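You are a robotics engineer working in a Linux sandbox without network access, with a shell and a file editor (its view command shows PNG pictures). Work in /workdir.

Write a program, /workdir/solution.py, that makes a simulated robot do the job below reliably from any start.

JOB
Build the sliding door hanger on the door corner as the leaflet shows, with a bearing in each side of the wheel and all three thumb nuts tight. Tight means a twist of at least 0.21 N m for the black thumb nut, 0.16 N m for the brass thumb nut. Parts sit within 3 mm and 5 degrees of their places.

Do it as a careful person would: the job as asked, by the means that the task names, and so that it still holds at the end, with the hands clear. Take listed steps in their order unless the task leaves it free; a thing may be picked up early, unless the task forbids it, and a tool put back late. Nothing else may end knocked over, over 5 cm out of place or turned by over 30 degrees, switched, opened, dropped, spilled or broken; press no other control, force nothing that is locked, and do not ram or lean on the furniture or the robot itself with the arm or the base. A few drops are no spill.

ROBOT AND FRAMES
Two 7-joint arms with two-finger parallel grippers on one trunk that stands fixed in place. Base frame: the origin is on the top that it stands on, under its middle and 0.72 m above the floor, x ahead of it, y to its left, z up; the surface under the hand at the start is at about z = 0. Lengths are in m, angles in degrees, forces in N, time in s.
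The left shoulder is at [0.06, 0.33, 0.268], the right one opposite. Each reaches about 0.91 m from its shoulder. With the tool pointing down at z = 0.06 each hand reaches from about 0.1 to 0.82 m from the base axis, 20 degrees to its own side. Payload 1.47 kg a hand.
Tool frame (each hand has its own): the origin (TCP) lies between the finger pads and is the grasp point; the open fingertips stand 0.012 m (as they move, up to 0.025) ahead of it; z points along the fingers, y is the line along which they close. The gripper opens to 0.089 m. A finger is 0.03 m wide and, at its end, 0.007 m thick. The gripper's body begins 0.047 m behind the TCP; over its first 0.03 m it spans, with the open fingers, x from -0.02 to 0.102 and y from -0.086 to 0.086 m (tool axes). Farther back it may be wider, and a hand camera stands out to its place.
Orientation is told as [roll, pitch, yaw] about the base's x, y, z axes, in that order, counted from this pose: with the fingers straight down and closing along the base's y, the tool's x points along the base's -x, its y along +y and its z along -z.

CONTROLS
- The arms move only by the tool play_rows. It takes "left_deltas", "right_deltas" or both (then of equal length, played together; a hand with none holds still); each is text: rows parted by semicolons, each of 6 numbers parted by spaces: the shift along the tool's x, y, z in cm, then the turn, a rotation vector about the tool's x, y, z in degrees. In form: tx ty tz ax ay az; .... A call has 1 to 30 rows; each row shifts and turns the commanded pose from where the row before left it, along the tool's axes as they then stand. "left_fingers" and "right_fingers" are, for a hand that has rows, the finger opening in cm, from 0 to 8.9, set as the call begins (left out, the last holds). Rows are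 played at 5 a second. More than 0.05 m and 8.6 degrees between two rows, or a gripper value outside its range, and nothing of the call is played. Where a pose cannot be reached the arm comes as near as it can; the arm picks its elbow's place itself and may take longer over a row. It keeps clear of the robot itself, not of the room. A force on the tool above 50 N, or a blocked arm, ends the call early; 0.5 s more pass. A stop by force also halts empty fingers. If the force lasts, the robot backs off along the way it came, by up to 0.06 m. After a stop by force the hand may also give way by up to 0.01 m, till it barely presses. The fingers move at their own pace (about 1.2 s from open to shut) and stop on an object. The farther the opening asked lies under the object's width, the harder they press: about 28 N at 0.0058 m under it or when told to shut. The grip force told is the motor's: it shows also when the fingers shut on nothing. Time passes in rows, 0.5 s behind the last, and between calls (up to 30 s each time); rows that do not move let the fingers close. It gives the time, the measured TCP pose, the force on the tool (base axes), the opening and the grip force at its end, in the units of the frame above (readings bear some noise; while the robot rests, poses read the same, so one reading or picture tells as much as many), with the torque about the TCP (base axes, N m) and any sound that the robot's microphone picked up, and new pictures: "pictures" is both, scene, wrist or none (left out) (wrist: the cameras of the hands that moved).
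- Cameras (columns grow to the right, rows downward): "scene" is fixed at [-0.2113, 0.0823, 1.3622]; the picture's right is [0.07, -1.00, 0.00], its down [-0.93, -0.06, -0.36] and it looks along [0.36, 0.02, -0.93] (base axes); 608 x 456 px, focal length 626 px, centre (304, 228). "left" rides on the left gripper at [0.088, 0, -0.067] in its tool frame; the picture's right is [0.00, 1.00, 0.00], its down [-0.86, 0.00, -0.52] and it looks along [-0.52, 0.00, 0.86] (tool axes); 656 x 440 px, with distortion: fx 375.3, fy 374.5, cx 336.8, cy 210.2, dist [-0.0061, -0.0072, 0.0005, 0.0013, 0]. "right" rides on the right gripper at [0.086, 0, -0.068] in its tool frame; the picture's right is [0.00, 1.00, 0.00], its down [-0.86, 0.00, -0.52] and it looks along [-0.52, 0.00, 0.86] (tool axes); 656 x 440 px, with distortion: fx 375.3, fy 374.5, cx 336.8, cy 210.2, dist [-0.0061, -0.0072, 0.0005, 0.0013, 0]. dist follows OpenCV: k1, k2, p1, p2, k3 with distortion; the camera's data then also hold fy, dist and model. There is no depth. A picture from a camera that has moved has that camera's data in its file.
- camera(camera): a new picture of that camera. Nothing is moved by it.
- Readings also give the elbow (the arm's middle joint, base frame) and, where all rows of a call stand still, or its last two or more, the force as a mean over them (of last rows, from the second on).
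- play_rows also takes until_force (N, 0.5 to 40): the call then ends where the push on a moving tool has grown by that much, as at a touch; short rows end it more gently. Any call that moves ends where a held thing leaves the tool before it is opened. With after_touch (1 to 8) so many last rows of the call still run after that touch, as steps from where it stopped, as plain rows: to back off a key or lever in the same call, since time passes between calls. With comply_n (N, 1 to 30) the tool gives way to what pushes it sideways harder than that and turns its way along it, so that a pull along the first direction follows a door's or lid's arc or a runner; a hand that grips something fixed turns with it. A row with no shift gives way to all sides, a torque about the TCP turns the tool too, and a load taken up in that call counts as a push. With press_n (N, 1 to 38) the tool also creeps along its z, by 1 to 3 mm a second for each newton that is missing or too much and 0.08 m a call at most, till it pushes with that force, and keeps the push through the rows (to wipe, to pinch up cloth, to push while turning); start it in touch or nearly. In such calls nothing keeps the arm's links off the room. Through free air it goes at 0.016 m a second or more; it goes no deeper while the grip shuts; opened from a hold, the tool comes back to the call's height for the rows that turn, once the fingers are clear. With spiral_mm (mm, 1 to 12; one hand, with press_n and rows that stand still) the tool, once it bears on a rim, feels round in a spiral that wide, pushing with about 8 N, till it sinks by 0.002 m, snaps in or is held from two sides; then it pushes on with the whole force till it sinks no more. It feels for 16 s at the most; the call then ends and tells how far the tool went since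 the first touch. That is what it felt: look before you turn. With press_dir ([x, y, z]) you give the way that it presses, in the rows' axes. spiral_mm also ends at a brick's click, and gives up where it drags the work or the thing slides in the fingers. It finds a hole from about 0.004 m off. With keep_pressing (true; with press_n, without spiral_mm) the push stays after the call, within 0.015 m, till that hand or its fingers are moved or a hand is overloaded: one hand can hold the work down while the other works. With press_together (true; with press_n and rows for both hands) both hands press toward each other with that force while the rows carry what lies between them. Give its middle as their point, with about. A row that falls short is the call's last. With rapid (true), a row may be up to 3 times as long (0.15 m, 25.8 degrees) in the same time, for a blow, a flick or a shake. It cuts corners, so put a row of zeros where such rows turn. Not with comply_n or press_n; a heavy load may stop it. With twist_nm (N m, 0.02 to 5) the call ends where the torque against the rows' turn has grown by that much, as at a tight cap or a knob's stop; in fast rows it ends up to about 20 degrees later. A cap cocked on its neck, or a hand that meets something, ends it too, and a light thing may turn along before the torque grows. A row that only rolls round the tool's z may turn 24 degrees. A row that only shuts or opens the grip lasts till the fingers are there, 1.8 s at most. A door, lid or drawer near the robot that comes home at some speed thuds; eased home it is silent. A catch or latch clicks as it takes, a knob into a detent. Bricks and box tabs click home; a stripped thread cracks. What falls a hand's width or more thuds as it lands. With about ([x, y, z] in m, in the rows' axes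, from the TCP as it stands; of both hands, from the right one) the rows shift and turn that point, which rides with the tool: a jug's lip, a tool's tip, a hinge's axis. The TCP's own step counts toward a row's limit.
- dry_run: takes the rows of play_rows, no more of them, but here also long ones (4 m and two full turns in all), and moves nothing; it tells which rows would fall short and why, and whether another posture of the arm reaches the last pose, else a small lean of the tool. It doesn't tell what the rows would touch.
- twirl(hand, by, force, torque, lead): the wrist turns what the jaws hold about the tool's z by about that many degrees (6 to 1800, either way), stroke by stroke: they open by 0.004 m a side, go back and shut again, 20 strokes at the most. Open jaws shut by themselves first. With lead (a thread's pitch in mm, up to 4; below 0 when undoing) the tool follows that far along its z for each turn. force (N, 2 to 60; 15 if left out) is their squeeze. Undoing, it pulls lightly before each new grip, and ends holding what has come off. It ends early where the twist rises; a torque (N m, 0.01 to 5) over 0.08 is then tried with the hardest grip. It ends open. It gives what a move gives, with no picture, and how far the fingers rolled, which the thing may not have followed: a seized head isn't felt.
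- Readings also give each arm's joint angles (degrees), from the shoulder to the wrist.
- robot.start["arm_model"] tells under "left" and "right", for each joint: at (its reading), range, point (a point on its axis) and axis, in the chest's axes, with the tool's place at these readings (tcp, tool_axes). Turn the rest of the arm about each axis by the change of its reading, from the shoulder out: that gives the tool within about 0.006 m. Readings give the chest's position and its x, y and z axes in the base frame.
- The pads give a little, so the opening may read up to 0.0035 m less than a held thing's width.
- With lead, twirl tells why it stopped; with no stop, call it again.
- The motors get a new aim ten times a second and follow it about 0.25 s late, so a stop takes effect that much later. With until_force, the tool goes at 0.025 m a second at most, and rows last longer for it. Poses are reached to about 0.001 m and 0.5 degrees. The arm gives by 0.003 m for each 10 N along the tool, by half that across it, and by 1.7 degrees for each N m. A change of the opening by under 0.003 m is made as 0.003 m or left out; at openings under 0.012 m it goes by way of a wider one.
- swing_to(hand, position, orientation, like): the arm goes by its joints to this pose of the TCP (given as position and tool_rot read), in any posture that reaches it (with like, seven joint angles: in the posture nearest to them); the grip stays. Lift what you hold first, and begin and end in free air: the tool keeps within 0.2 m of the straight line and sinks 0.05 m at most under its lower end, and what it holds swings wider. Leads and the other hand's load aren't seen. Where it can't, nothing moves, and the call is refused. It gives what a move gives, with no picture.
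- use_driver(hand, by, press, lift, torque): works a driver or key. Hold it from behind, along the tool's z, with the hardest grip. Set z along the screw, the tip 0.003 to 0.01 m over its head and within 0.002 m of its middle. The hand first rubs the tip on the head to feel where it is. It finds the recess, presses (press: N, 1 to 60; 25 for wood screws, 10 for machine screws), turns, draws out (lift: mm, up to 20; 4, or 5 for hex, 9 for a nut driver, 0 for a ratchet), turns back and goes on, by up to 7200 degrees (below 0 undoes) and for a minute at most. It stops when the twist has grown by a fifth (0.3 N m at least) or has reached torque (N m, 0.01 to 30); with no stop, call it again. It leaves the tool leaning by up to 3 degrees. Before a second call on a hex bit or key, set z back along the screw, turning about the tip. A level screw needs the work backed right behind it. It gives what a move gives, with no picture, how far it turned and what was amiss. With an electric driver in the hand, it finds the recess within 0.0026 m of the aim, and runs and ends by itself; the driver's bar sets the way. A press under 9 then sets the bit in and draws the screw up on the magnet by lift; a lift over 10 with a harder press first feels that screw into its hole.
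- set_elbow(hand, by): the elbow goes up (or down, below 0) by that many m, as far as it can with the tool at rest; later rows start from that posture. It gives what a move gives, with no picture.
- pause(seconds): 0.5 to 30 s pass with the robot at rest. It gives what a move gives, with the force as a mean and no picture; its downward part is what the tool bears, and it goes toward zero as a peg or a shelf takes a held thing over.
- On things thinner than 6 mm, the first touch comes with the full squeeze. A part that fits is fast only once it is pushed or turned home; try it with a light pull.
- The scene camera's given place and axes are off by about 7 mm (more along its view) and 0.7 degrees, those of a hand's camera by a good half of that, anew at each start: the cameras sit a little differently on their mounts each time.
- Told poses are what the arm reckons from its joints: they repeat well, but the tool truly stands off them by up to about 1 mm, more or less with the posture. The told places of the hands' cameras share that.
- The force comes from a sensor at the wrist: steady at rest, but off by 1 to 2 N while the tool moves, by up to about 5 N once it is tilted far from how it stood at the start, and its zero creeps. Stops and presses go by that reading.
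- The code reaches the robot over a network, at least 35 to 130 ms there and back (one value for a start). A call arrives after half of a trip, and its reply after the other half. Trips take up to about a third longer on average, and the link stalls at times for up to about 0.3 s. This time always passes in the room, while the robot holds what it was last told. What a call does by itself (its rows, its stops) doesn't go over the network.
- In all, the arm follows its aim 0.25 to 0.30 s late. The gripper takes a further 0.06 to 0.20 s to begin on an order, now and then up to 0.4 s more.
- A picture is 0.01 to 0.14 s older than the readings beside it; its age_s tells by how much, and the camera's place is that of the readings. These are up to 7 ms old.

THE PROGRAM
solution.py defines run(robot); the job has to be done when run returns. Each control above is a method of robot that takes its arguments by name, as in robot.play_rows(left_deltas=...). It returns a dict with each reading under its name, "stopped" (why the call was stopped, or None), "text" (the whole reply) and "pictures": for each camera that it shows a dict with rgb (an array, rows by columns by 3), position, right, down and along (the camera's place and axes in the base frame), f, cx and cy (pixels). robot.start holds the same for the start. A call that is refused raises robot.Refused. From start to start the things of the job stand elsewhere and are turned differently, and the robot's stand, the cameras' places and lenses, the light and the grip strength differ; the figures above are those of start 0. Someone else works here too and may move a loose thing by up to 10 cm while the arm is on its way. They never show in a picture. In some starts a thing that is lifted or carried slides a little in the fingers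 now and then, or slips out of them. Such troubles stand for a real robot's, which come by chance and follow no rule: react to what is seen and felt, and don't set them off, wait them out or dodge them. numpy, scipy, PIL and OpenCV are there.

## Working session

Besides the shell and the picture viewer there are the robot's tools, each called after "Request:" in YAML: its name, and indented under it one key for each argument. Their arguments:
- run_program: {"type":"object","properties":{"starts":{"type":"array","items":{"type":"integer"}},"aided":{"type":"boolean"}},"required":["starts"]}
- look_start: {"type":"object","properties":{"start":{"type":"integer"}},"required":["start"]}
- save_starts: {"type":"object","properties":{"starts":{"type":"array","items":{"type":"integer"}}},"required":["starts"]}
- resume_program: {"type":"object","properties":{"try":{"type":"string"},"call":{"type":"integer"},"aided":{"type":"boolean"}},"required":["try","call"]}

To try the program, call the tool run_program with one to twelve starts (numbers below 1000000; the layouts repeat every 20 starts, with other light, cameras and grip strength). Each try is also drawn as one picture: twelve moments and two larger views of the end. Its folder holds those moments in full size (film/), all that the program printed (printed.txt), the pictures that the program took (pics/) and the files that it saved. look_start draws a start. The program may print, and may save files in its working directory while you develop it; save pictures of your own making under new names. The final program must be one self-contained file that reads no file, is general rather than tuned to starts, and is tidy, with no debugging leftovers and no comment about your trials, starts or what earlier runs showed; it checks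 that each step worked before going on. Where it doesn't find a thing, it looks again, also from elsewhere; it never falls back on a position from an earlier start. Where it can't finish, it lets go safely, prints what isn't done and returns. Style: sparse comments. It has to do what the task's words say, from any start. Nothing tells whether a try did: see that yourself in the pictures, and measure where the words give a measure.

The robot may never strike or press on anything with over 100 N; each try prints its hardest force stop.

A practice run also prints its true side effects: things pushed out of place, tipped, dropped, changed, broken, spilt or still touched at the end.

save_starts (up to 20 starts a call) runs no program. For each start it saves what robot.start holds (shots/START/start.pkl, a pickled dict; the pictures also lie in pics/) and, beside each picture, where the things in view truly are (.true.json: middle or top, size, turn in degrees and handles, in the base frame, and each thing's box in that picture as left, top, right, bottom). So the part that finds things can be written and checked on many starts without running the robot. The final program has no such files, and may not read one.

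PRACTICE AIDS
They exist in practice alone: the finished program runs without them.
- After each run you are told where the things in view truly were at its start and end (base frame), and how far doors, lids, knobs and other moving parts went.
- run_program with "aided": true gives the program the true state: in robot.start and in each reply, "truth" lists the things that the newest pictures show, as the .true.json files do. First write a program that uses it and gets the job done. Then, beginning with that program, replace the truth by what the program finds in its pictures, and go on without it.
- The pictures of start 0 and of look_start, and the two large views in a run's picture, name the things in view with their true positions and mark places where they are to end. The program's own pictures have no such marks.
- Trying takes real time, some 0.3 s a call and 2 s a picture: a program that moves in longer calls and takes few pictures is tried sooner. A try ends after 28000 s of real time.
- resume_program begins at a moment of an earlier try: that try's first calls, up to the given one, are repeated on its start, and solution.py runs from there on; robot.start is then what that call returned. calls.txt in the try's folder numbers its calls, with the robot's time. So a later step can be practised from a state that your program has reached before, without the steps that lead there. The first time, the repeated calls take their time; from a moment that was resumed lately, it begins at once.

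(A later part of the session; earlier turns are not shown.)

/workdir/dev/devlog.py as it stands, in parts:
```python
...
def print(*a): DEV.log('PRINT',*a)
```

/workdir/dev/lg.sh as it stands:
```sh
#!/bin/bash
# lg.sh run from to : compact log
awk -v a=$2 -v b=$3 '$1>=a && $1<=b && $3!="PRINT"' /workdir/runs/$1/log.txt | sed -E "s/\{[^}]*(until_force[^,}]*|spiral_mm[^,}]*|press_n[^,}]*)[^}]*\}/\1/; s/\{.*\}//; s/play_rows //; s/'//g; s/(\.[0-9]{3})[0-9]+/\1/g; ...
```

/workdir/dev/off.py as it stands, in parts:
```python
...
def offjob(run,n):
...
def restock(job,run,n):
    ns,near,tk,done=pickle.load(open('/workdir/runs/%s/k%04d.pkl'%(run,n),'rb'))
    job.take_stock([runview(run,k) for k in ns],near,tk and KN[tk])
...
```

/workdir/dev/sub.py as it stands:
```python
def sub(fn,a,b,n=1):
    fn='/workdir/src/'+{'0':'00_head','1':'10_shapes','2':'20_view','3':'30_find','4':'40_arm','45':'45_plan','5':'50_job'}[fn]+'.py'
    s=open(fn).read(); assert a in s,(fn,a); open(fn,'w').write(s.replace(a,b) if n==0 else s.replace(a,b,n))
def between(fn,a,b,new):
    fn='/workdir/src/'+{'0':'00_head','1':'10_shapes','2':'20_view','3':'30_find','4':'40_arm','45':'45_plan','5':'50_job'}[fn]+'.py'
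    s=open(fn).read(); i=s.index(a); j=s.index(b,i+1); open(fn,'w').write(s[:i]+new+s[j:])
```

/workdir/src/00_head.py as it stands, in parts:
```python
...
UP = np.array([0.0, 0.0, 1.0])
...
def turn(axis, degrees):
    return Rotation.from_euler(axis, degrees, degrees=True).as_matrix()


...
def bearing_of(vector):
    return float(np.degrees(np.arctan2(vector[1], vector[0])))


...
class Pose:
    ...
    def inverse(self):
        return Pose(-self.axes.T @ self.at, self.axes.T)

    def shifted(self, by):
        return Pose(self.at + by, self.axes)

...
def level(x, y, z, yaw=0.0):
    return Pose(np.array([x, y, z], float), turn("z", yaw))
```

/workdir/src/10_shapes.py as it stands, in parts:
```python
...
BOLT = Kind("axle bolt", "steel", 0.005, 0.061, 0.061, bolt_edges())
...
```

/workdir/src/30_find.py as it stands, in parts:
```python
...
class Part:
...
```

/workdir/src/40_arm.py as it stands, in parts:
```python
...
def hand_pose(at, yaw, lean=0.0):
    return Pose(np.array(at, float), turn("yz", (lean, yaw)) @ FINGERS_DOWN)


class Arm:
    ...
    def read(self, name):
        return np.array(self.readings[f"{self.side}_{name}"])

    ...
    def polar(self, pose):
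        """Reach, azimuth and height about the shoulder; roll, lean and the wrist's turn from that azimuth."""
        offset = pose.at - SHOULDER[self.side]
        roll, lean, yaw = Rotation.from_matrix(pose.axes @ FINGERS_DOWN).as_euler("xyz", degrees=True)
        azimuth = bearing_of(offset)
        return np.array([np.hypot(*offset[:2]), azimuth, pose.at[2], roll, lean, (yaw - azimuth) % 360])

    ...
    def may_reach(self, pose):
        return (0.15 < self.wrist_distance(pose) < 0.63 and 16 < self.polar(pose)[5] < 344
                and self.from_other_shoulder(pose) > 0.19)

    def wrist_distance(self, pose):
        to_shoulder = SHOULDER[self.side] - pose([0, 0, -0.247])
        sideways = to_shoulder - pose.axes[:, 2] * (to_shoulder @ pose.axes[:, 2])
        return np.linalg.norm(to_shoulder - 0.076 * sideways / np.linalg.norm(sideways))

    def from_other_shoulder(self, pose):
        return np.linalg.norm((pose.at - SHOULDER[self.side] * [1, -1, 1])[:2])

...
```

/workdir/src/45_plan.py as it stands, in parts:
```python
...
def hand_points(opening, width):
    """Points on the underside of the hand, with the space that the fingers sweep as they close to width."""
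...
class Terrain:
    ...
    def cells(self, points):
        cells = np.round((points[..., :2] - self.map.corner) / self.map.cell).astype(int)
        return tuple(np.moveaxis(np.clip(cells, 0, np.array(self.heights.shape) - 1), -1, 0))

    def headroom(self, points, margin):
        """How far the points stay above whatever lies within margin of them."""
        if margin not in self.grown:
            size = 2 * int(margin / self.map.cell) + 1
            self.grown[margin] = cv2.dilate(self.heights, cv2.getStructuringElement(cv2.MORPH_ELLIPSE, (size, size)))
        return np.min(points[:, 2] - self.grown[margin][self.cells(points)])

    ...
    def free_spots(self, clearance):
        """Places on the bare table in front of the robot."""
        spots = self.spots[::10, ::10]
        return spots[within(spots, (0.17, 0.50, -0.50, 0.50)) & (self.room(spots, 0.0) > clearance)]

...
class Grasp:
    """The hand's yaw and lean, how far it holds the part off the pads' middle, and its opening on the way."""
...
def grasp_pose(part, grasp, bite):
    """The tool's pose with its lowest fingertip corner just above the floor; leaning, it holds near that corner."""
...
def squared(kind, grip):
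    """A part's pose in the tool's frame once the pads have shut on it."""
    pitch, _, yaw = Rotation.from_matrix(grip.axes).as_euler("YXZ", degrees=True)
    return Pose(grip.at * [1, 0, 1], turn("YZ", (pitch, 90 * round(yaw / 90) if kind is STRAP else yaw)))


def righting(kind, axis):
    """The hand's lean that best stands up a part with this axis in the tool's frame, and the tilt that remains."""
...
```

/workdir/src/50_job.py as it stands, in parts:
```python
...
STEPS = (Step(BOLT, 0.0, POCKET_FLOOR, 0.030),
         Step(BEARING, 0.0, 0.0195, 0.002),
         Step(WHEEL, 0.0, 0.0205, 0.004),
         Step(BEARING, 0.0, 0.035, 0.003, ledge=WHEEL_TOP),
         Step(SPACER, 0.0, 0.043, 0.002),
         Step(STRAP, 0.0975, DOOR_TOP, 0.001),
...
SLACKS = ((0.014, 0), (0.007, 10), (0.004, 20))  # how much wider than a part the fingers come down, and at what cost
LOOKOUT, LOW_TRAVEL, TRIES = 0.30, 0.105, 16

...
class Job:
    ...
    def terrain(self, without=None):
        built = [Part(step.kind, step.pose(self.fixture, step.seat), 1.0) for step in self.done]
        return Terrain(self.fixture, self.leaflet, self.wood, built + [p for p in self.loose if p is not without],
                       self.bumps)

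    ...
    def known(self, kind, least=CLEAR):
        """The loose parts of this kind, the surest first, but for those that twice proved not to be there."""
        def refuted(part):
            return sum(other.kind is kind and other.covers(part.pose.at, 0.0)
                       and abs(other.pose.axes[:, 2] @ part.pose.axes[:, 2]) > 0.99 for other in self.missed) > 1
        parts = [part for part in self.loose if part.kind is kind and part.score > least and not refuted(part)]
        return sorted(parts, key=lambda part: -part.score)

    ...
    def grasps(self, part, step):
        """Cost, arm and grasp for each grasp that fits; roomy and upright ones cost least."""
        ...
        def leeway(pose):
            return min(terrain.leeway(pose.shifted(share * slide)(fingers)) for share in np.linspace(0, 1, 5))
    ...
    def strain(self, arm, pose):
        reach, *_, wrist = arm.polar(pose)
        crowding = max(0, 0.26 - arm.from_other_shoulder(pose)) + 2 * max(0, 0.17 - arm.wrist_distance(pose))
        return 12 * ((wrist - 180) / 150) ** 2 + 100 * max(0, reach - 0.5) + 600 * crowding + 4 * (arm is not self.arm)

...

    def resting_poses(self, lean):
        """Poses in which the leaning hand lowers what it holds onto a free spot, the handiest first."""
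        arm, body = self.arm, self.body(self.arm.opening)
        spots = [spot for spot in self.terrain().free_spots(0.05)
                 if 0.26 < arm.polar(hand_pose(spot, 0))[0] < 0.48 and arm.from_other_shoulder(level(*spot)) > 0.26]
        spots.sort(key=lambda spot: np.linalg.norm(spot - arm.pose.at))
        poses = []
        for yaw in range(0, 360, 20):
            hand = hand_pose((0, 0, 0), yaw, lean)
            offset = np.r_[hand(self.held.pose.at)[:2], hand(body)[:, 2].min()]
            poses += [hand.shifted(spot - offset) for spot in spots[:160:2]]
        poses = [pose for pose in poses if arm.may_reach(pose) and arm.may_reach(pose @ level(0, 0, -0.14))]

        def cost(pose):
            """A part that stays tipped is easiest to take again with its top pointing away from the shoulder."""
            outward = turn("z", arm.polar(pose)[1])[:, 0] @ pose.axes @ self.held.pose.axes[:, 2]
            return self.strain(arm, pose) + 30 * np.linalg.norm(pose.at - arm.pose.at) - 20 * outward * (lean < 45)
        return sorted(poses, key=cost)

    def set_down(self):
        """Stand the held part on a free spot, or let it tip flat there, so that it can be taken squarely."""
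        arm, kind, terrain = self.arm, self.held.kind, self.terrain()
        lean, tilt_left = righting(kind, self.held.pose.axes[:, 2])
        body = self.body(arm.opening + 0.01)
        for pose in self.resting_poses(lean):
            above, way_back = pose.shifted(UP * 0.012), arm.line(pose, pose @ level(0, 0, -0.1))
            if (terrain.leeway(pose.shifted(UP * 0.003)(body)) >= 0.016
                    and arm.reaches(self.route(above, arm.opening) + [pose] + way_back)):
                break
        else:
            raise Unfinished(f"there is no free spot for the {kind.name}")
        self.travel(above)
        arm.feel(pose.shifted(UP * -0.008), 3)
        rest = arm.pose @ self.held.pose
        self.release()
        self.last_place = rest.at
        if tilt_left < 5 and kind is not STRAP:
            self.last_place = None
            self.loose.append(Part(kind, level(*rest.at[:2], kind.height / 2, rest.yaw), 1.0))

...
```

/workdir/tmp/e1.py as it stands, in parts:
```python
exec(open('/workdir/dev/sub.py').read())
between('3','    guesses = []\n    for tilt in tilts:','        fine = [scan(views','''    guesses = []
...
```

```bash
cd /workdir; for s in 241 246 256; do echo "== $s"; grep -E "SETBACK|INJECT|Stopped|grasp " runs/039_start$s/log.txt | cut -c1-170; done
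```

```text
== 241
69 121 grasp axle bolt [0.1940 -0.1401 0.0309] right 235 0 0.0000 0.0240 cost 19.3 [0, 0]
82 150 INJECT axle bolt [0.2198 -0.1229 0.1097] [-0.1818 -0.0476] -22 25
82 150 SETBACK axle bolt let go for practice
111 186 grasp axle bolt [0.2892 -0.0239 0.0071] right 175.8 0 0.0000 0.0240 cost 195.3 [0, 0]
155 282 grasp axle bolt [0.2805 -0.0990 0.0070] right 219.4 0 0.0000 0.0240 cost 193.5 [0, 0]
199 380 grasp axle bolt [0.2814 -0.1000 0.0071] right 219.9 0 0.0000 0.0240 cost 193.5 [0, 0]
245 487 grasp axle bolt [0.2806 -0.0993 0.0070] right 220.1 0 0.0000 0.0240 cost 193.5 [0, 0]
289 584 grasp axle bolt [0.2807 -0.1001 0.0071] right 219.5 0 0.0000 0.0240 cost 193.5 [0, 0]
333 681 grasp axle bolt [0.2808 -0.0994 0.0072] right 220.0 0 0.0000 0.0240 cost 193.5 [0, 0]
377 778 grasp axle bolt [0.2816 -0.0988 0.0072] right 220.0 0 0.0000 0.0240 cost 193.5 [0, 0]
421 876 grasp axle bolt [0.2813 -0.0995 0.0069] right 220.1 0 0.0000 0.0240 cost 193.5 [0, 0]
465 973 grasp axle bolt [0.2818 -0.0990 0.0072] right 220.1 0 0.0000 0.0240 cost 193.5 [0, 0]
489 1057 SETBACK axle bolt no hand could grip it where it lay
499 1073 grasp axle bolt [0.2812 -0.1004 0.0074] right 220.1 0 0.0000 0.0240 cost 193.5 [0, 0]
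543 1164 grasp axle bolt [0.2815 -0.1003 0.0071] right 220.3 0 0.0000 0.0240 cost 193.5 [0, 0]
587 1262 grasp axle bolt [0.2807 -0.0995 0.0071] right 219.7 0 0.0000 0.0240 cost 193.5 [0, 0]
631 1360 grasp axle bolt [0.2816 -0.1003 0.0071] right 219.9 0 0.0000 0.0240 cost 193.5 [0, 0]
675 1458 grasp axle bolt [0.2810 -0.0986 0.0071] right 220.0 0 0.0000 0.0240 cost 193.5 [0, 0]
685 1508 PRINT Stopped: the axle bolt could not be fitted. Not fitted: axle bolt, bearing, wheel, bearing, spacer, strap, brass washer, black washer, black washer, black 
== 246
69 117 grasp axle bolt [0.3574 -0.3442 0.0311] right 175 0 0.0000 0.0240 cost 7.5 [0, 0]
82 141 INJECT axle bolt [0.3643 -0.3161 0.1120] [0.0142 -0.1910] 3 -3
82 141 SETBACK axle bolt let go for practice
111 176 grasp axle bolt [0.3679 -0.3620 0.0072] right 99.2 -30 0.0000 0.0240 cost 123.0 [0, 0]
129 242 grasp axle bolt [0.4005 -0.4398 0.0305] right 160 0 0.0000 0.0240 cost 7.5 [0, 0]
142 265 INJECT axle bolt [0.4092 -0.4047 0.1111] [0.0591 -0.2797] 5 -1
142 265 SETBACK axle bolt let go for practice
246 494 grasp axle bolt [0.4072 -0.3247 0.0113] right 264.0 30 0.0000 0.0170 cost 263.8 [0, 0]
252 509 SETBACK axle bolt the fingers met something on their way down
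410 887 SETBACK axle bolt no hand could grip it where it lay
419 907 SETBACK axle bolt no hand could grip it where it lay
516 1102 grasp axle bolt [0.3805 -0.3244 0.0065] right 250.2 10 0.0000 0.0170 cost 238.6 [0, 0]
560 1198 grasp axle bolt [0.3802 -0.3991 0.0069] right 160.4 -30 0.0000 0.0240 cost 120.2 [0, 0]
585 1278 grasp axle bolt [0.4582 -0.4406 0.0309] right 165 0 0.0000 0.0240 cost 7.5 [0, 0]
598 1307 INJECT axle bolt [0.3500 -0.1244 0.0895] [-0.0000 0.0007] -4 -4
598 1307 SETBACK axle bolt let go for practice
606 1319 SETBACK axle bolt it is not seen at its place
634 1351 grasp axle bolt [0.3606 -0.1036 0.0231] right 244.7 0 0.0000 0.0240 cost 193.9 [0, 0]
678 1448 grasp axle bolt [0.4396 -0.2561 0.0073] right 198.2 0 0.0000 0.0240 cost 193.5 [0, 0]
722 1545 grasp axle bolt [0.4403 -0.2591 0.0072] right 200.2 0 0.0000 0.0240 cost 193.5 [0, 0]
766 1642 grasp axle bolt [0.4408 -0.2591 0.0068] right 200.2 0 0.0000 0.0240 cost 193.5 [0, 0]
810 1737 grasp axle bolt [0.4404 -0.2591 0.0070] right 200.4 0 0.0000 0.0240 cost 193.6 [0, 0]
819 1787 SETBACK axle bolt stopped in row 8 (right hand): the held thing left the tool; the commanded pose is now the measured one
848 1824 grasp axle bolt [0.4614 -0.2203 0.0068] right 197.6 0 0.0000 0.0170 cost 211.0 [0, 0]
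858 1874 PRINT Stopped: the axle bolt could not be fitted. Not fitted: axle bolt, bearing, wheel, bearing, spacer, strap, brass washer, black washer, black washer, black 
== 256
71 118 grasp axle bolt [0.3090 -0.2299 0.0311] right 200 0 0.0000 0.0240 cost 7.5 [0, 0]
84 141 INJECT axle bolt [0.3102 -0.1950 0.1102] [0.0099 -0.0693] -3 3
84 141 SETBACK axle bolt let go for practice
114 210 SETBACK axle bolt no hand could grip it where it lay
116 212 SETBACK axle bolt no hand could grip it where it lay
190 376 grasp axle bolt [0.2792 -0.1985 0.0214] right -54.2 50 0.0000 0.0140 cost 325.1 [0, 0]
238 484 grasp axle bolt [0.3262 -0.3818 0.0068] left 321.8 -30 0.0000 0.0240 cost 161.6 [0, 0]
265 547 grasp axle bolt [0.4796 0.1819 0.0304] left 190 0 0.0000 0.0240 cost 8.0 [0, 0]
273 568 SETBACK axle bolt stopped in row 8 (left hand): the held thing left the tool; the commanded pose is now the measured one
281 579 grasp axle bolt [0.4785 0.1817 0.0307] left 190 0 0.0000 0.0240 cost 8.0 [0, 0]
294 607 INJECT axle bolt [0.2995 -0.1263 0.1256] [-0.0009 -0.0006] 0 -1
294 607 SETBACK axle bolt let go for practice
302 618 SETBACK axle bolt it is not seen at its place
333 694 grasp axle bolt [0.2923 -0.1124 0.0252] right 207.0 0 0.0000 0.0240 cost 197.6 [0, 0]
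357 743 SETBACK axle bolt no hand could grip it where it lay
412 840 grasp axle bolt [0.4412 -0.2391 0.0066] right 179.8 0 0.0000 0.0240 cost 193.6 [0, 0]
453 924 grasp axle bolt [0.4406 -0.2808 0.0072] right 180.0 0 0.0000 0.0240 cost 193.5 [0, 0]
482 1004 SETBACK axle bolt no hand could grip it where it lay
511 1041 grasp axle bolt [0.4475 -0.2831 0.0057] right 175.5 10 0.0000 0.0240 cost 203.6 [0, 0]
552 1131 grasp axle bolt [0.4333 -0.2803 0.0071] right 179.8 0 0.0000 0.0240 cost 193.5 [0, 0]
593 1221 grasp axle bolt [0.4411 -0.2802 0.0069] right 179.7 0 0.0000 0.0240 cost 193.5 [0, 0]
603 1266 PRINT Stopped: the axle bolt could not be fitted. Not fitted: axle bolt, bearing, wheel, bearing, spacer, strap, brass washer, black washer, black washer, black 
```

```bash
cd /workdir; for s in 243 245 250 251 253; do echo "== $s"; grep -E "SETBACK|INJECT|Stopped|grasp " runs/039_start$s/log.txt | cut -c1-130; done
```

```text
== 243
69 115 grasp axle bolt [0.3340 -0.2665 0.0312] right 195 0 0.0000 0.0240 cost 7.5 [0, 0]
82 140 INJECT axle bolt [0.3687 -0.2116 0.1102] [-0.0305 -0.1364] -3 -3
82 140 SETBACK axle bolt let go for practice
111 175 grasp axle bolt [0.3588 -0.2723 0.0071] right 83.8 -30 0.0000 0.0240 cost 125.7 [0, 0]
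131 250 grasp axle bolt [0.4408 -0.3005 0.0305] right 185 0 0.0000 0.0240 cost 7.5 [0, 0]
144 274 INJECT axle bolt [0.4413 -0.2362 0.1108] [0.0421 -0.1611] -17 33
144 274 SETBACK axle bolt let go for practice
173 308 grasp axle bolt [0.4946 -0.3267 0.0064] right 124.2 -30 0.0000 0.0240 cost 130.5 [0, 0]
198 384 grasp axle bolt [0.4776 -0.3790 0.0309] right 175 0 0.0000 0.0240 cost 7.5 [0, 0]
211 414 INJECT axle bolt [0.4772 -0.2714 0.1095] [0.0780 -0.1963] 16 33
211 414 SETBACK axle bolt let go for practice
233 454 SETBACK axle bolt no hand could grip it where it lay
264 508 SETBACK axle bolt no hand could grip it where it lay
313 602 grasp axle bolt [0.4629 -0.3199 0.0077] right 83.1 -30 0.0000 0.0240 cost 125.2 [0, 0]
333 676 grasp axle bolt [0.4803 -0.4208 0.0305] right 170 0 0.0000 0.0240 cost 7.5 [0, 0]
350 706 grasp bearing [0.4898 -0.2479 0.0042] right 305 0 0.0000 0.0400 cost 14.5 [0, 0]
359 723 PRINT Stopped: practice ends here. Not fitted: bearing, wheel, bearing, spacer, strap, brass washer, black washer, black w
== 245
71 124 grasp axle bolt [0.2531 -0.3086 0.0305] left 105 0 0.0000 0.0240 cost 67.6 [0, 0]
85 153 INJECT axle bolt [0.3082 -0.2661 0.1109] [-0.0924 -0.0915] -11 -20
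85 153 SETBACK axle bolt let go for practice
119 196 grasp axle bolt [0.2761 -0.3165 0.0071] right -112.2 -10 0.0000 0.0240 cost 211.4 [2, 0]
164 298 grasp axle bolt [0.3612 -0.3590 0.0070] right 200.0 -30 0.0000 0.0240 cost 120.3 [0, 0]
183 371 grasp axle bolt [0.4600 -0.3605 0.0305] right 175 0 0.0000 0.0240 cost 7.5 [0, 0]
196 393 INJECT axle bolt [0.4007 -0.1748 0.1046] [0.0002 -0.0002] 0 3
196 393 SETBACK axle bolt let go for practice
204 405 SETBACK axle bolt it is not seen at its place
232 438 grasp axle bolt [0.3745 -0.1742 0.0233] right 358.1 -30 0.0000 0.0240 cost 130.2 [0, 0]
253 520 grasp axle bolt [0.4409 -0.3397 0.0305] right 180 0 0.0000 0.0240 cost 7.5 [0, 0]
266 542 INJECT axle bolt [0.4387 -0.3053 0.1111] [0.0381 -0.1308] 4 0
266 542 SETBACK axle bolt let go for practice
295 577 grasp axle bolt [0.4164 -0.2353 0.0228] right 282.7 -30 0.0000 0.0240 cost 122.2 [0, 0]
316 658 grasp axle bolt [0.4414 -0.3399 0.0305] right 180 0 0.0000 0.0240 cost 7.5 [0, 0]
335 698 grasp bearing [0.4927 -0.4219 0.0044] right 170 0 0.0000 0.0400 cost 7.5 [0, 0]
344 713 PRINT Stopped: practice ends here. Not fitted: bearing, wheel, bearing, spacer, strap, brass washer, black washer, black w
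== 250
70 118 grasp axle bolt [0.4914 -0.0267 0.0302] right 0 0 0.0000 0.0240 cost 28.9 [0, 0]
84 151 INJECT axle bolt [0.4208 -0.1500 0.1251] [0.0703 0.0750] -1 4
84 151 SETBACK axle bolt let go for practice
113 188 grasp axle bolt [0.3976 -0.2026 0.0250] right 86.5 -30 0.0000 0.0240 cost 126.9 [0, 0]
132 256 grasp axle bolt [0.4810 -0.3608 0.0305] right 175 0 0.0000 0.0240 cost 7.5 [0, 0]
145 279 INJECT axle bolt [0.3747 -0.2400 0.1070] [0.0243 -0.0150] 3 -4
145 279 SETBACK axle bolt let go for practice
153 291 SETBACK axle bolt it is not seen at its place
161 310 SETBACK axle bolt no hand could grip it where it lay
221 448 grasp axle bolt [0.3307 -0.2436 0.0227] right -138.5 0 0.0000 0.0240 cost 193.8 [0, 1]
266 521 grasp axle bolt [0.3784 -0.3993 0.0071] right 139.9 -30 0.0000 0.0240 cost 120.4 [0, 0]
291 601 grasp axle bolt [0.4783 -0.4203 0.0308] right 170 0 0.0000 0.0240 cost 7.5 [0, 0]
304 631 INJECT axle bolt [0.3503 -0.2240 0.1056] [-0.0001 0.0010] 1 4
304 631 SETBACK axle bolt let go for practice
312 642 SETBACK axle bolt it is not seen at its place
319 650 grasp axle bolt [0.3536 -0.2337 0.0481] right 200 0 0.0000 0.0240 cost 7.5 [0, 0]
339 698 grasp bearing [0.4176 -0.3379 0.0036] right 180 0 0.0000 0.0400 cost 7.5 [0, 0]
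348 712 PRINT Stopped: practice ends here. Not fitted: bearing, wheel, bearing, spacer, strap, brass washer, black washer, black w
== 251
70 120 grasp axle bolt [0.3439 -0.2762 0.0309] right 190 0 0.0000 0.0240 cost 7.5 [0, 0]
83 146 INJECT axle bolt [0.3624 -0.1804 0.1096] [0.0120 -0.1056] -7 34
83 146 SETBACK axle bolt let go for practice
112 181 grasp axle bolt [0.4257 -0.1628 0.0069] right 183.9 -30 0.0000 0.0170 cost 182.9 [0, 0]
118 224 SETBACK axle bolt the fingers met something on their way down
147 261 grasp axle bolt [0.4256 -0.1629 0.0070] right 183.9 50 0.0000 0.0170 cost 310.1 [0, 0]
173 350 SETBACK axle bolt no hand could grip it where it lay
224 446 grasp axle bolt [0.3609 -0.2000 0.0069] right -20.4 50 0.0000 0.0240 cost 152.3 [0, 0]
242 507 grasp axle bolt [0.4592 -0.1996 0.0305] right 200 0 0.0000 0.0240 cost 7.5 [0, 0]
255 530 INJECT axle bolt [0.3499 -0.0746 0.0880] [-0.0004 0.0002] 2 -5
255 530 SETBACK axle bolt let go for practice
263 542 SETBACK axle bolt it is not seen at its place
291 575 grasp axle bolt [0.3733 -0.0744 0.0236] right 181.8 -30 0.0000 0.0240 cost 119.1 [0, 0]
310 644 grasp axle bolt [0.4612 -0.2001 0.0305] right 200 0 0.0000 0.0240 cost 7.5 [0, 0]
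323 668 INJECT axle bolt [0.3753 -0.0956 0.1052] [0.0250 -0.0208] 3 3
323 668 SETBACK axle bolt let go for practice
331 680 SETBACK axle bolt it is not seen at its place
338 687 grasp axle bolt [0.3763 -0.0882 0.0484] right 215 0 0.0000 0.0240 cost 7.5 [0, 0]
358 734 grasp bearing [0.2909 -0.1914 0.0041] right 210 0 0.0000 0.0400 cost 7.5 [0, 0]
367 749 PRINT Stopped: practice ends here. Not fitted: bearing, wheel, bearing, spacer, strap, brass washer, black washer, black w
== 253
69 122 grasp axle bolt [0.2083 -0.2767 0.0312] right 200 -20 0.0000 0.0240 cost 107.5 [0, 0]
85 154 grasp axle bolt [0.3197 -0.3603 0.0305] right 175 0 0.0000 0.0240 cost 7.5 [0, 0]
98 175 INJECT axle bolt [0.3477 -0.3031 0.1106] [-0.0022 -0.1780] 2 -1
98 175 SETBACK axle bolt let go for practice
127 212 grasp axle bolt [0.3246 -0.2460 0.0073] right 105.6 55 0.0000 0.0240 cost 150.3 [0, 0]
150 288 grasp axle bolt [0.3200 -0.3603 0.0310] right 175 0 0.0000 0.0240 cost 7.5 [0, 0]
163 319 INJECT axle bolt [0.3574 -0.1616 0.1051] [0.0076 -0.0366] -5 5
163 319 SETBACK axle bolt let go for practice
171 332 SETBACK axle bolt it is not seen at its place
199 367 grasp axle bolt [0.3811 -0.1348 0.0253] right 246.8 0 0.0000 0.0240 cost 194.2 [0, 0]
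243 467 grasp axle bolt [0.4809 -0.2999 0.0074] right 179.8 -30 0.0000 0.0240 cost 120.0 [0, 0]
247 506 SETBACK axle bolt it is not where it was seen
276 544 grasp axle bolt [0.4403 -0.3503 0.0074] right 197.7 -30 0.0000 0.0240 cost 119.9 [0, 0]
295 620 grasp axle bolt [0.4803 -0.3605 0.0305] right 175 0 0.0000 0.0240 cost 7.5 [0, 0]
308 644 INJECT axle bolt [0.3486 -0.1243 0.0872] [-0.0012 0.0008] -5 4
308 644 SETBACK axle bolt let go for practice
316 656 SETBACK axle bolt it is not seen at its place
344 690 grasp axle bolt [0.3351 -0.1041 0.0234] right 306.4 0 0.0000 0.0240 cost 197.5 [0, 0]
389 793 grasp axle bolt [0.4787 -0.3003 0.0073] right 181.0 -30 0.0000 0.0240 cost 120.2 [0, 0]
414 874 grasp axle bolt [0.4790 -0.2998 0.0312] right 185 0 0.0000 0.0240 cost 7.5 [0, 0]
431 910 grasp bearing [0.4722 -0.2317 0.0042] right 170 0 0.0000 0.0400 cost 7.8 [0, 0]
440 925 PRINT Stopped: practice ends here. Not fitted: bearing, wheel, bearing, spacer, strap, brass washer, black washer, black w
```

```bash
cd /workdir; cat dev/off.py; ls runs/039_start241 | grep -E "^k|state" | tr '\n' ' '; ls runs/039_start246 | grep -E "^k|state" | tr '\n' ' '; ls runs/039_start256 | grep -E "^k|state" | tr '\n' ' '
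```

```text
# offline job for planning checks
import sys,glob,pickle,time
class _N:
    def __getattr__(s,k): return lambda *a,**kw:None
DEV=_N()
exec(open('/workdir/dev/ld.py').read())
exec(''.join(open(f).read() for f in sorted(glob.glob('/workdir/src/[45]*.py'))))
def offjob(run,n):
    S=pickle.load(open('/workdir/runs/%s/state%02d.pkl'%(run,n),'rb'))
    job=Job.__new__(Job); job.arms=[]; R={}
    for side in SHOULDER:
        a=Arm.__new__(Arm); a.side=side; a.sign=1 if side=='left' else -1; a.bias=np.zeros(3); a.readings=R; a.fell_short=False
        a.fixture=Pose(*S['arms'][side]['fixture']); R[side+'_position']=[0.35,0.3*a.sign,0.25]; R[side+'_tool_rot']=[0,0,180]; R[side+'_opening']=0.089
        job.arms.append(a)
    job.arm=job.arms[0]; job.fixture,job.leaflet=Pose(*S['fixture']),Pose(*S['leaflet'])
    shape=Map().xy.shape[:2]; job.wood=np.unpackbits(S['wood'])[:shape[0]*shape[1]].reshape(shape).astype(bool)
    job.loose=[Part(KN[n],Pose(*p),s) for n,p,s in S['loose']]; job.done=list(STEPS[:S['done']]); job.missed=[]; job.undone=[]; job.bumps=[]; job.held=job.last_place=None
    return job
def restock(job,run,n):
    ns,near,tk,done=pickle.load(open('/workdir/runs/%s/k%04d.pkl'%(run,n),'rb'))
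    job.take_stock([runview(run,k) for k in ns],near,tk and KN[tk])
def showterrain(T,at,half=0.15,fn='/workdir/tmp/a.png'):
    i,j=T.cells(np.array(at)); h=int(half/0.002); im=T.heights[max(0,i-h):i+h,max(0,j-h):j+h][::-1,::-1]
    cv2.imwrite(fn,cv2.resize(cv2.applyColorMap((np.clip(im/0.08,0,1)**0.6*255).astype(np.uint8),cv2.COLORMAP_TURBO),None,fx=4,fy=4,interpolation=cv2.INTER_NEAREST))
k0050.pkl k0089.pkl k0110.pkl k0133.pkl k0154.pkl k0177.pkl k0198.pkl k0223.pkl k0244.pkl k0267.pkl k0288.pkl k0311.pkl k0332.pkl k0355.pkl k0376.pkl k0399.pkl k0420.pkl k0443.pkl k0464.pkl k0487.pkl k0495.pkl k0498.pkl k0521.pkl k0542.pkl k0565.pkl k0586.pkl k0609.pkl k0630.pkl k0653.pkl k0674.pkl state00.pkl k0050.pkl k0089.pkl k0110.pkl k0149.pkl k0170.pkl k0176.pkl k0197.pkl k0243.pkl k0260.pkl k0281.pkl k0287.pkl k0306.pkl k0312.pkl k0333.pkl k0341.pkl k0358.pkl k0404.pkl k0417.pkl k0425.pkl k0444.pkl k0452.pkl k0469.pkl k0515.pkl k0538.pkl k0559.pkl k0584.pkl k0612.pkl k0633.pkl k0656.pkl k0677.pkl k0700.pkl k0721.pkl k0744.pkl k0765.pkl k0788.pkl k0809.pkl k0826.pkl k0847.pkl state00.pkl k0050.pkl k0091.pkl k0112.pkl k0122.pkl k0141.pkl k0187.pkl k0214.pkl k0235.pkl k0264.pkl k0280.pkl k0308.pkl k0329.pkl k0355.pkl k0363.pkl k0384.pkl k0390.pkl k0411.pkl k0434.pkl k0452.pkl k0475.pkl k0489.pkl k0510.pkl k0533.pkl k0551.pkl k0574.pkl k0592.pkl state00.pkl 
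```

```bash
cd /workdir; cat > tmp/g3.py <<'E'
exec(open('/workdir/dev/off.py').read())
for run,call in (('039_start241',198),('039_start246',721),('039_start256',452)):
    job=offjob(run,0); job.loose=[p for p in job.loose if p.kind is not BOLT]; restock(job,run,call)
    p=job.known(BOLT)[0]; T=job.terrain(p); print(run,np.round(p.pose.at,3),np.round(p.pose.axes[:,2],2),'leaflet',job.leaflet.at.round(3),'fix',job.fixture.at.round(3))
    for lean in (-34,-30,-20,-10):
        pose=grasp_pose(p,Grasp(bearing_of(p.pose.axes[:,2])+180,lean),0.03); pts=hand_points(0.024,0.01); w=pose(pts)
        h=w[:,2]-T.heights[T.cells(w)]; k=h.argmin()
        print(lean,job.arms[0].may_reach(pose),round(job.arms[0].wrist_distance(pose),3),T.leeway(w),pts[k].round(3),w[k].round(3),h[k].round(4))
E
python tmp/g3.py
```

```text
039_start241 [ 0.28 -0.1   0.01] [ 0.76  0.64 -0.1 ] leaflet [0.58 0.11 0.  ] fix [ 0.4  -0.07  0.  ]
-34 True 0.4 0.0 [ 0.12 -0.02 -0.07] [0.38 0.01 0.03] -0.0256
-30 True 0.381 0.0 [ 0.12 -0.02 -0.07] [0.38 0.   0.04] -0.016
-20 True 0.335 0.004 [ 0.01 -0.01  0.03] [ 0.28 -0.09  0.  ] 0.0003
-10 True 0.291 0.004 [ 0.01 -0.01  0.03] [ 0.29 -0.09  0.  ] 0.0003
039_start246 [ 0.44 -0.26  0.01] [ 0.93  0.34 -0.09] leaflet [ 0.56 -0.12  0.  ] fix [ 0.35 -0.12  0.  ]
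-34 True 0.467 0.0 [ 0.12  0.05 -0.07] [ 0.59 -0.26  0.03] -0.0583
-30 True 0.448 0.0 [ 0.12  0.05 -0.07] [ 0.59 -0.26  0.04] -0.0449
-20 True 0.402 0.0 [ 0.12  0.05 -0.07] [ 0.59 -0.26  0.06] -0.0144
-10 True 0.358 0.004 [ 0.01 -0.01  0.03] [ 0.45 -0.25  0.  ] 0.0003
039_start256 [ 0.44 -0.28  0.01] [ 1.   -0.   -0.09] leaflet [ 0.53 -0.09  0.  ] fix [ 0.3  -0.13  0.  ]
-34 True 0.464 0.0 [ 0.12 -0.05 -0.07] [ 0.58 -0.23  0.03] -0.0851
-30 True 0.446 0.0 [ 0.12 -0.05 -0.07] [ 0.58 -0.23  0.04] -0.0718
-20 True 0.4 0.0 [ 0.12 -0.05 -0.07] [ 0.58 -0.23  0.06] -0.0411
-10 True 0.355 0.0 [ 0.1  -0.05 -0.04] [ 0.55 -0.23  0.05] -0.0071
```

```bash
cd /workdir; cp -r src src_bak_039; python - <<'E'
exec(open('/workdir/dev/sub.py').read())
between('5','    def resting_poses(self, lean):','    def set_down(self):','''    def resting_poses(self, lean, terrain):
        """Poses in which the leaning hand lowers what it holds onto a free spot, the handiest first."""
        arm, body, open_hand = self.arm, self.body(self.arm.opening), hand_points(0.05, 0.05)
        spots = [spot for spot in terrain.free_spots(0.05)
                 if 0.26 < arm.polar(hand_pose(spot, 0))[0] < 0.48 and arm.from_other_shoulder(level(*spot)) > 0.26]
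        spots.sort(key=lambda spot: np.linalg.norm(spot - arm.pose.at))
        poses = []
        for yaw in range(0, 360, 20):
            hand = hand_pose((0, 0, 0), yaw, lean)
            offset = np.r_[hand(self.held.pose.at)[:2], hand(body)[:, 2].min()]
            poses += [hand.shifted(spot - offset) for spot in spots[:160:2]]
        poses = [pose for pose in poses if arm.may_reach(pose) and arm.may_reach(pose @ level(0, 0, -0.14))]

        def cost(pose):
            """A part that stays tipped is taken again from its top, which should point outward and into the open."""
            rest = replace(self.held, pose=pose @ self.held.pose)
            top = rest.pose.axes[:, 2]
            again = grasp_pose(rest, Grasp(bearing_of(top) + 180, -34), 0.0)
            cramped = rest.pose.tilt > 50 and terrain.headroom(again(open_hand), 0.03) < 0
            outward = (turn("z", arm.polar(pose)[1])[:, 0] @ top) * (lean < 45)
            return self.strain(arm, pose) + 30 * np.linalg.norm(pose.at - arm.pose.at) + 40 * cramped - 20 * outward
        return sorted(poses, key=cost)

''')
sub('5','self.resting_poses(lean):','self.resting_poses(lean, terrain):')
sub('5','0.30, 0.105, 16','0.30, 0.105, 24')
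E
cat > tmp/g4.py <<'E'
exec(open('/workdir/dev/off.py').read())
for run,call in (('039_start241',198),('039_start246',721),('039_start256',452)):
    job=offjob(run,0); job.loose=[p for p in job.loose if p.kind is not BOLT]; restock(job,run,call)
    p=job.known(BOLT)[0]; job.loose.remove(p); arm=job.arm
    for side in (180,0):
        pose=grasp_pose(p,Grasp(bearing_of(p.pose.axes[:,2])+side,0),0.03); job.held=Part(BOLT,squared(BOLT,pose.inverse()@p.pose),1)
        arm.readings['right_position']=list(pose.at+UP*0.1); arm.readings['right_opening']=0.008
        T=job.terrain(); lean,tl=righting(BOLT,job.held.pose.axes[:,2]); t=time.time(); P=job.resting_poses(lean,T); print(run,round(lean),round(tl),len(P),round(time.time()-t,2))
        for q in P[:2]:
            r=Part(BOLT,q@job.held.pose,1); h=job.held; job.held=None; job.loose.append(r); G=sorted(job.grasps(r,STEPS[0]),key=lambda g:g[0]); job.loose.remove(r); job.held=h
            print('  ',r.pose.at.round(3),r.pose.axes[:,2].round(2),[(round(c),a.side,g.lean) for c,a,g in G[:3]])
E
python tmp/g4.py
```

```text
039_start241 3 92 653 0.34
   [ 0.32 -0.38  0.01] [ 1.   -0.   -0.03] [(119, 'right', -30), (122, 'right', -34), (194, 'right', 0)]
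   [ 0.44 -0.36  0.01] [ 1.   -0.   -0.03] [(119, 'right', -30), (122, 'right', -34), (194, 'right', 0)]
039_start241 -3 92 655 0.33
   [ 0.32 -0.38  0.01] [ 0.94  0.34 -0.03] [(119, 'right', -30), (122, 'right', -34), (154, 'right', 50)]
   [ 0.44 -0.36  0.01] [ 0.77 -0.64 -0.03] [(119, 'right', -30), (122, 'right', -34), (153, 'right', 50)]
039_start246 3 92 621 0.31
   [ 0.4  -0.42  0.01] [ 0.94 -0.34 -0.03] [(119, 'right', -30), (122, 'right', -34), (194, 'right', 0)]
   [ 0.38 -0.42  0.01] [ 0.94 -0.34 -0.03] [(119, 'right', -30), (122, 'right', -34), (194, 'right', 0)]
039_start246 -3 92 622 0.33
   [ 0.4  -0.42  0.01] [ 0.77 -0.64 -0.03] [(119, 'right', -30), (122, 'right', -34), (154, 'right', 50)]
   [ 0.38 -0.42  0.01] [ 0.77 -0.64 -0.03] [(119, 'right', -30), (122, 'right', -34), (155, 'right', 50)]
039_start256 3 92 457 0.25
   [ 0.42 -0.38  0.01] [ 0.94 -0.34 -0.03] [(119, 'right', -30), (122, 'right', -34), (194, 'right', 0)]
   [ 0.34 -0.44  0.01] [ 0.94 -0.34 -0.03] [(119, 'right', -30), (122, 'right', -34), (194, 'right', 0)]
039_start256 -3 92 457 0.23
   [ 0.42 -0.38  0.01] [ 0.5  -0.87 -0.03] [(120, 'right', -30), (123, 'right', -34), (150, 'right', 50)]
   [ 0.44 -0.38  0.01] [ 0.5  -0.87 -0.03] [(120, 'right', -30), (123, 'right', -34), (150, 'right', 50)]
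```

```bash
cd /workdir; dev/lg.sh 039_start243 205 270 0 200 | head -90
```

```text
205 404 cmd r [0.477 -0.378 0.053] [0.1 -0.4 175.0] F [-0.1 0.1 0.3] o 0.009 21.4 j [-19 9 12 139 -4 33 1] 
206 407 cmd r [0.477 -0.379 0.112] [0.1 -0.4 174.9] F [-0.4 0.3 -0.6] o 0.009 20.9 j [-19 1 12 136 0 43 -1] 
207 407 held axle bolt v207 score 0.44 moved [0.2 -0.0 0.0] tilt 0.1 
208 409 cmd r [0.478 -0.271 0.109] [0.2 -0.4 178.9] F [0.1 0.1 -0.6] o 0.009 21.4 j [-11 2 19 136 -1 42 10] 
209 410 cmd r [0.477 -0.271 0.129] [-16.0 32.7 179.0] F [-0.1 0.4 -0.4] o 0.009 20.7 j [12 -9 2 154 85 8 -73] 
210 412 cmd r [0.477 -0.272 0.129] [-16.1 32.7 179.0] F [0.1 0.1 0.2] o 0.029 0.100 j [12 -10 2 154 85 8 -73] 
211 414 cmd r [0.477 -0.271 0.109] [0.3 -0.3 178.8] F [0.0 0.0 0.2] o 0.029 0.000 j [-9 2 18 136 -1 42 10] 
211 414 INJECT axle bolt [0.477 -0.271 0.109] [0.078 -0.196] 16 33
211 414 SETBACK axle bolt let go for practice
212 415 cmd r [0.478 -0.271 0.135] [0.2 -0.2 178.8] F [0.0 0.0 0.1] o 0.029 0.000 j [-9 -1 17 135 0 47 9] 
213 420 cmd r [0.477 -0.271 0.249] [0.0 0.0 88.0] F [-0.1 0.1 0.2] o 0.088 0.000 j [-14 -11 20 124 4 66 97] 
215 422 cmd r [0.477 -0.270 0.249] [0.0 0.0 -171.8] F [-0.2 0.0 0.1] o 0.088 0.000 j [-4 -10 12 124 2 66 -2] 
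217 423 cmd r [0.476 -0.270 0.250] [0.0 0.1 -71.8] F [-0.1 0.2 -0.1] o 0.088 0.000 j [4 -10 4 124 1 66 -101] 
218 423 stock [(bearing [0.49 -0.248 0.004] 0 0.84) (spacer [0.398 -0.414 0.005] 0 0.75) (spacer [0.467 -0.295 0.005] 0 0.36)]
220 434 cmd r [0.294 -0.048 0.062] [0.4 -0.3 179.9] F [0.2 0.1 0.4] o 0.000 22.3 j [5 -1 46 150 2 32 49] 
221 438 cmd r until_force: 3 [0.293 -0.049 0.047] [0.1 -0.1 179.9] F [-0.1 0.3 0.2] o 0.000 21.9 j [5 2 45 150 -3 28 52] STOP  17 : the force on the tool changed by as much as was asked; the commanded
222 439 cmd r press_n: 7 [0.296 -0.038 0.047] [0.1 -0.1 180.0] F [-0.6 -1.7 5.8] o 0.000 22.3 j [5 4 45 148 -6 29 55] 
223 440 cmd r press_n: 7 [0.296 -0.030 0.047] [0.3 -0.2 179.9] F [-0.8 -4.7 8.2] o 0.000 22.3 j [6 6 44 147 -8 30 58] 
224 442 cmd r press_n: 7 [0.297 -0.020 0.047] [0.2 -0.1 180.0] F [0.0 -4.5 8.3] o 0.000 21.9 j [8 8 44 145 -11 30 60] 
225 443 cmd r press_n: 7 [0.297 -0.010 0.047] [0.2 -0.1 -180.0] F [-0.2 -3.4 5.8] o 0.000 21.6 j [9 9 43 143 -12 31 62] 
226 444 cmd r press_n: 7 [0.298 -0.000 0.047] [0.3 -0.2 -180.0] F [-1.2 -5.0 8.8] o 0.000 22.5 j [10 11 43 141 -14 32 64] 
227 446 cmd r press_n: 7 [0.299 0.010 0.047] [0.2 -0.2 -180.0] F [-0.6 -3.5 8.2] o 0.000 22.1 j [12 13 42 139 -16 32 66] 
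228 447 cmd r press_n: 7 [0.300 0.020 0.047] [0.2 -0.2 -180.0] F [-0.1 -4.3 8.0] o 0.000 22.0 j [13 14 41 138 -17 33 68] 
229 449 cmd r press_n: 7 [0.300 0.029 0.047] [0.2 -0.2 -180.0] F [-0.8 -4.8 7.6] o 0.000 21.7 j [14 16 41 136 -18 34 70] 
230 450 cmd r press_n: 7 [0.302 0.039 0.047] [0.3 -0.2 -180.0] F [-0.6 -4.5 7.9] o 0.000 22.2 j [16 17 40 134 -20 35 71] 
231 451 cmd r press_n: 7 [0.301 0.050 0.045] [0.1 -0.1 180.0] F [-0.2 0.0 0.3] o 0.000 21.5 j [18 19 39 132 -21 35 73] 
232 453 cmd r press_n: 7 [0.304 0.059 0.042] [0.2 -0.1 179.8] F [-0.6 -5.0 8.7] o 0.000 22.0 j [19 21 38 130 -22 36 74] 
233 454 cmd r press_n: 7 [0.304 0.070 0.042] [0.2 -0.1 180.0] F [-0.8 -3.6 6.2] o 0.000 21.4 j [21 22 38 128 -23 37 75] 
233 454 SETBACK axle bolt no hand could grip it where it lay
234 456 cmd r [0.304 0.070 0.133] [0.0 0.0 179.9] F [-0.1 0.1 -0.1] o 0.000 21.8 j [15 10 44 125 -9 48 65] 
235 460 cmd r [0.303 0.069 0.249] [0.0 -0.1 138.5] F [-0.1 0.4 0.1] o 0.088 0.000 j [15 -1 43 115 1 66 99] 
237 461 cmd r [0.304 0.070 0.249] [-0.1 -0.2 -121.2] F [0.0 0.3 0.2] o 0.088 0.100 j [18 -1 41 114 1 67 -1] 
239 463 cmd r [0.303 0.070 0.249] [0.2 -0.4 -21.7] F [0.0 0.1 0.0] o 0.088 0.100 j [20 -2 39 115 1 66 -100] 
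240 463 stock [(strap [0.28 -0.009 0.021] 0 0.77) (bearing [0.136 -0.006 0.004] 0 0.75) (wheel [0.156 -0.166 0.011] 0 0.71) (brass washer [0.365 0.25 0.024] 0 0.67) (black washer [0.36 0.31 0.024] 0 0
242 475 cmd r [0.299 -0.101 0.060] [-0.1 0.0 -109.9] F [-0.4 -0.2 0.4] o 0.000 20.7 j [4 -9 41 157 12 31 -35] 
243 479 cmd r until_force: 3 [0.300 -0.101 0.047] [-0.1 0.0 -109.9] F [-0.3 0.1 0.8] o 0.000 20.3 j [3 -6 42 157 8 27 -33] STOP  16 : the force on the tool changed by as much as was asked; the command
244 480 cmd r press_n: 7 [0.292 -0.097 0.047] [0.2 0.1 -109.9] F [1.3 -0.2 7.1] o 0.000 22.0 j [4 -6 43 158 9 27 -32] 
245 482 cmd r press_n: 7 [0.285 -0.093 0.047] [0.2 0.1 -110.0] F [2.7 -1.4 6.1] o 0.000 21.9 j [5 -7 43 158 10 27 -31] 
246 483 cmd r press_n: 7 [0.276 -0.090 0.047] [0.2 0.1 -110.0] F [2.9 -1.4 6.0] o 0.000 21.6 j [6 -8 44 159 12 27 -30] 
247 485 cmd r press_n: 7 [0.267 -0.086 0.047] [0.2 0.1 -109.9] F [2.9 -1.3 6.8] o 0.000 22.1 j [8 -9 45 160 13 27 -30] 
248 486 cmd r press_n: 7 [0.258 -0.082 0.047] [0.2 0.1 -110.0] F [2.4 -1.6 7.0] o 0.000 22.0 j [9 -9 45 160 14 27 -29] 
249 487 cmd r press_n: 7 [0.249 -0.079 0.047] [0.3 0.2 -110.0] F [2.6 -1.9 6.3] o 0.000 21.6 j [10 -10 46 160 16 27 -28] 
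250 489 cmd r press_n: 7 [0.239 -0.074 0.047] [0.2 0.3 -110.0] F [0.0 -0.4 7.5] o 0.000 20.7 j [12 -11 47 161 17 27 -27] 
251 490 cmd r press_n: 7 [0.229 -0.072 0.044] [-0.1 0.0 -109.9] F [-0.1 0.0 0.1] o 0.000 21.0 j [13 -11 48 161 18 27 -26] 
252 492 cmd r press_n: 7 [0.221 -0.069 0.034] [0.0 0.1 -110.1] F [1.2 -2.0 4.1] o 0.000 20.9 j [12 -8 50 162 16 24 -23] 
253 493 cmd r press_n: 7 [0.213 -0.065 0.034] [0.1 0.3 -110.2] F [2.7 -3.8 9.1] o 0.000 20.4 j [13 -9 50 162 16 24 -22] 
254 494 cmd r press_n: 7 [0.204 -0.061 0.034] [0.1 0.3 -110.1] F [2.1 -2.7 6.7] o 0.000 21.0 j [14 -9 51 162 18 24 -21] 
255 496 cmd r press_n: 7 [0.195 -0.057 0.034] [0.1 0.2 -110.1] F [2.1 -2.3 6.4] o 0.000 22.1 j [16 -10 52 162 18 24 -19] 
256 497 cmd r press_n: 7 [0.186 -0.054 0.034] [0.1 0.3 -110.1] F [1.4 -2.2 6.5] o 0.000 22.0 j [17 -10 53 163 19 24 -18] 
257 498 cmd r press_n: 7 [0.177 -0.050 0.034] [0.2 0.4 -110.1] F [2.6 -2.5 8.5] o 0.000 22.0 j [18 -10 54 163 20 24 -16] 
258 500 cmd r press_n: 7 [0.168 -0.046 0.034] [0.1 0.3 -110.1] F [2.1 -1.4 5.9] o 0.000 20.8 j [19 -10 55 162 20 24 -15] 
259 501 cmd r press_n: 7 [0.160 -0.042 0.034] [0.2 0.4 -110.2] F [3.3 -2.1 8.5] o 0.000 20.8 j [20 -10 56 162 20 24 -13] 
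260 503 cmd r press_n: 7 [0.150 -0.038 0.034] [0.1 0.4 -110.1] F [2.5 -0.2 5.2] o 0.000 20.8 j [20 -10 57 162 21 24 -12] 
261 504 cmd r press_n: 7 [0.142 -0.034 0.034] [0.2 0.5 -110.2] F [3.4 -1.6 8.5] o 0.000 21.3 j [21 -10 58 162 21 24 -10] 
262 505 cmd r press_n: 7 [0.133 -0.032 0.034] [0.2 0.4 -110.2] F [3.3 -2.3 9.4] o 0.000 20.7 j [22 -10 59 162 21 24 -8] 
263 507 cmd r press_n: 7 [0.123 -0.028 0.033] [0.1 0.4 -110.1] F [2.0 -0.8 6.2] o 0.000 20.8 j [22 -10 60 162 21 24 -6] 
264 508 cmd r press_n: 7 [0.115 -0.024 0.033] [0.1 0.3 -110.1] F [3.0 -1.1 6.6] o 0.000 20.4 j [22 -10 62 161 20 24 -4] 
264 508 SETBACK axle bolt no hand could grip it where it lay
265 510 cmd r [0.114 -0.025 0.133] [-0.1 0.1 -109.9] F [-0.1 0.2 0.2] o 0.000 21.0 j [35 -33 45 156 29 52 -13] 
266 515 cmd r [0.165 -0.037 0.249] [0.0 0.3 150.0] F [-0.1 0.2 0.1] o 0.088 0.000 j [10 -51 46 140 34 82 67] 
268 517 cmd r [0.166 -0.037 0.249] [-0.2 0.1 -109.9] F [0.0 -0.2 0.3] o 0.088 0.100 j [34 -38 30 142 19 73 -18] 
270 519 cmd r [0.165 -0.037 0.248] [-0.4 0.0 -10.0] F [-0.2 0.2 0.3] o 0.088 0.100 j [57 -33 11 143 6 70 -106] 
```

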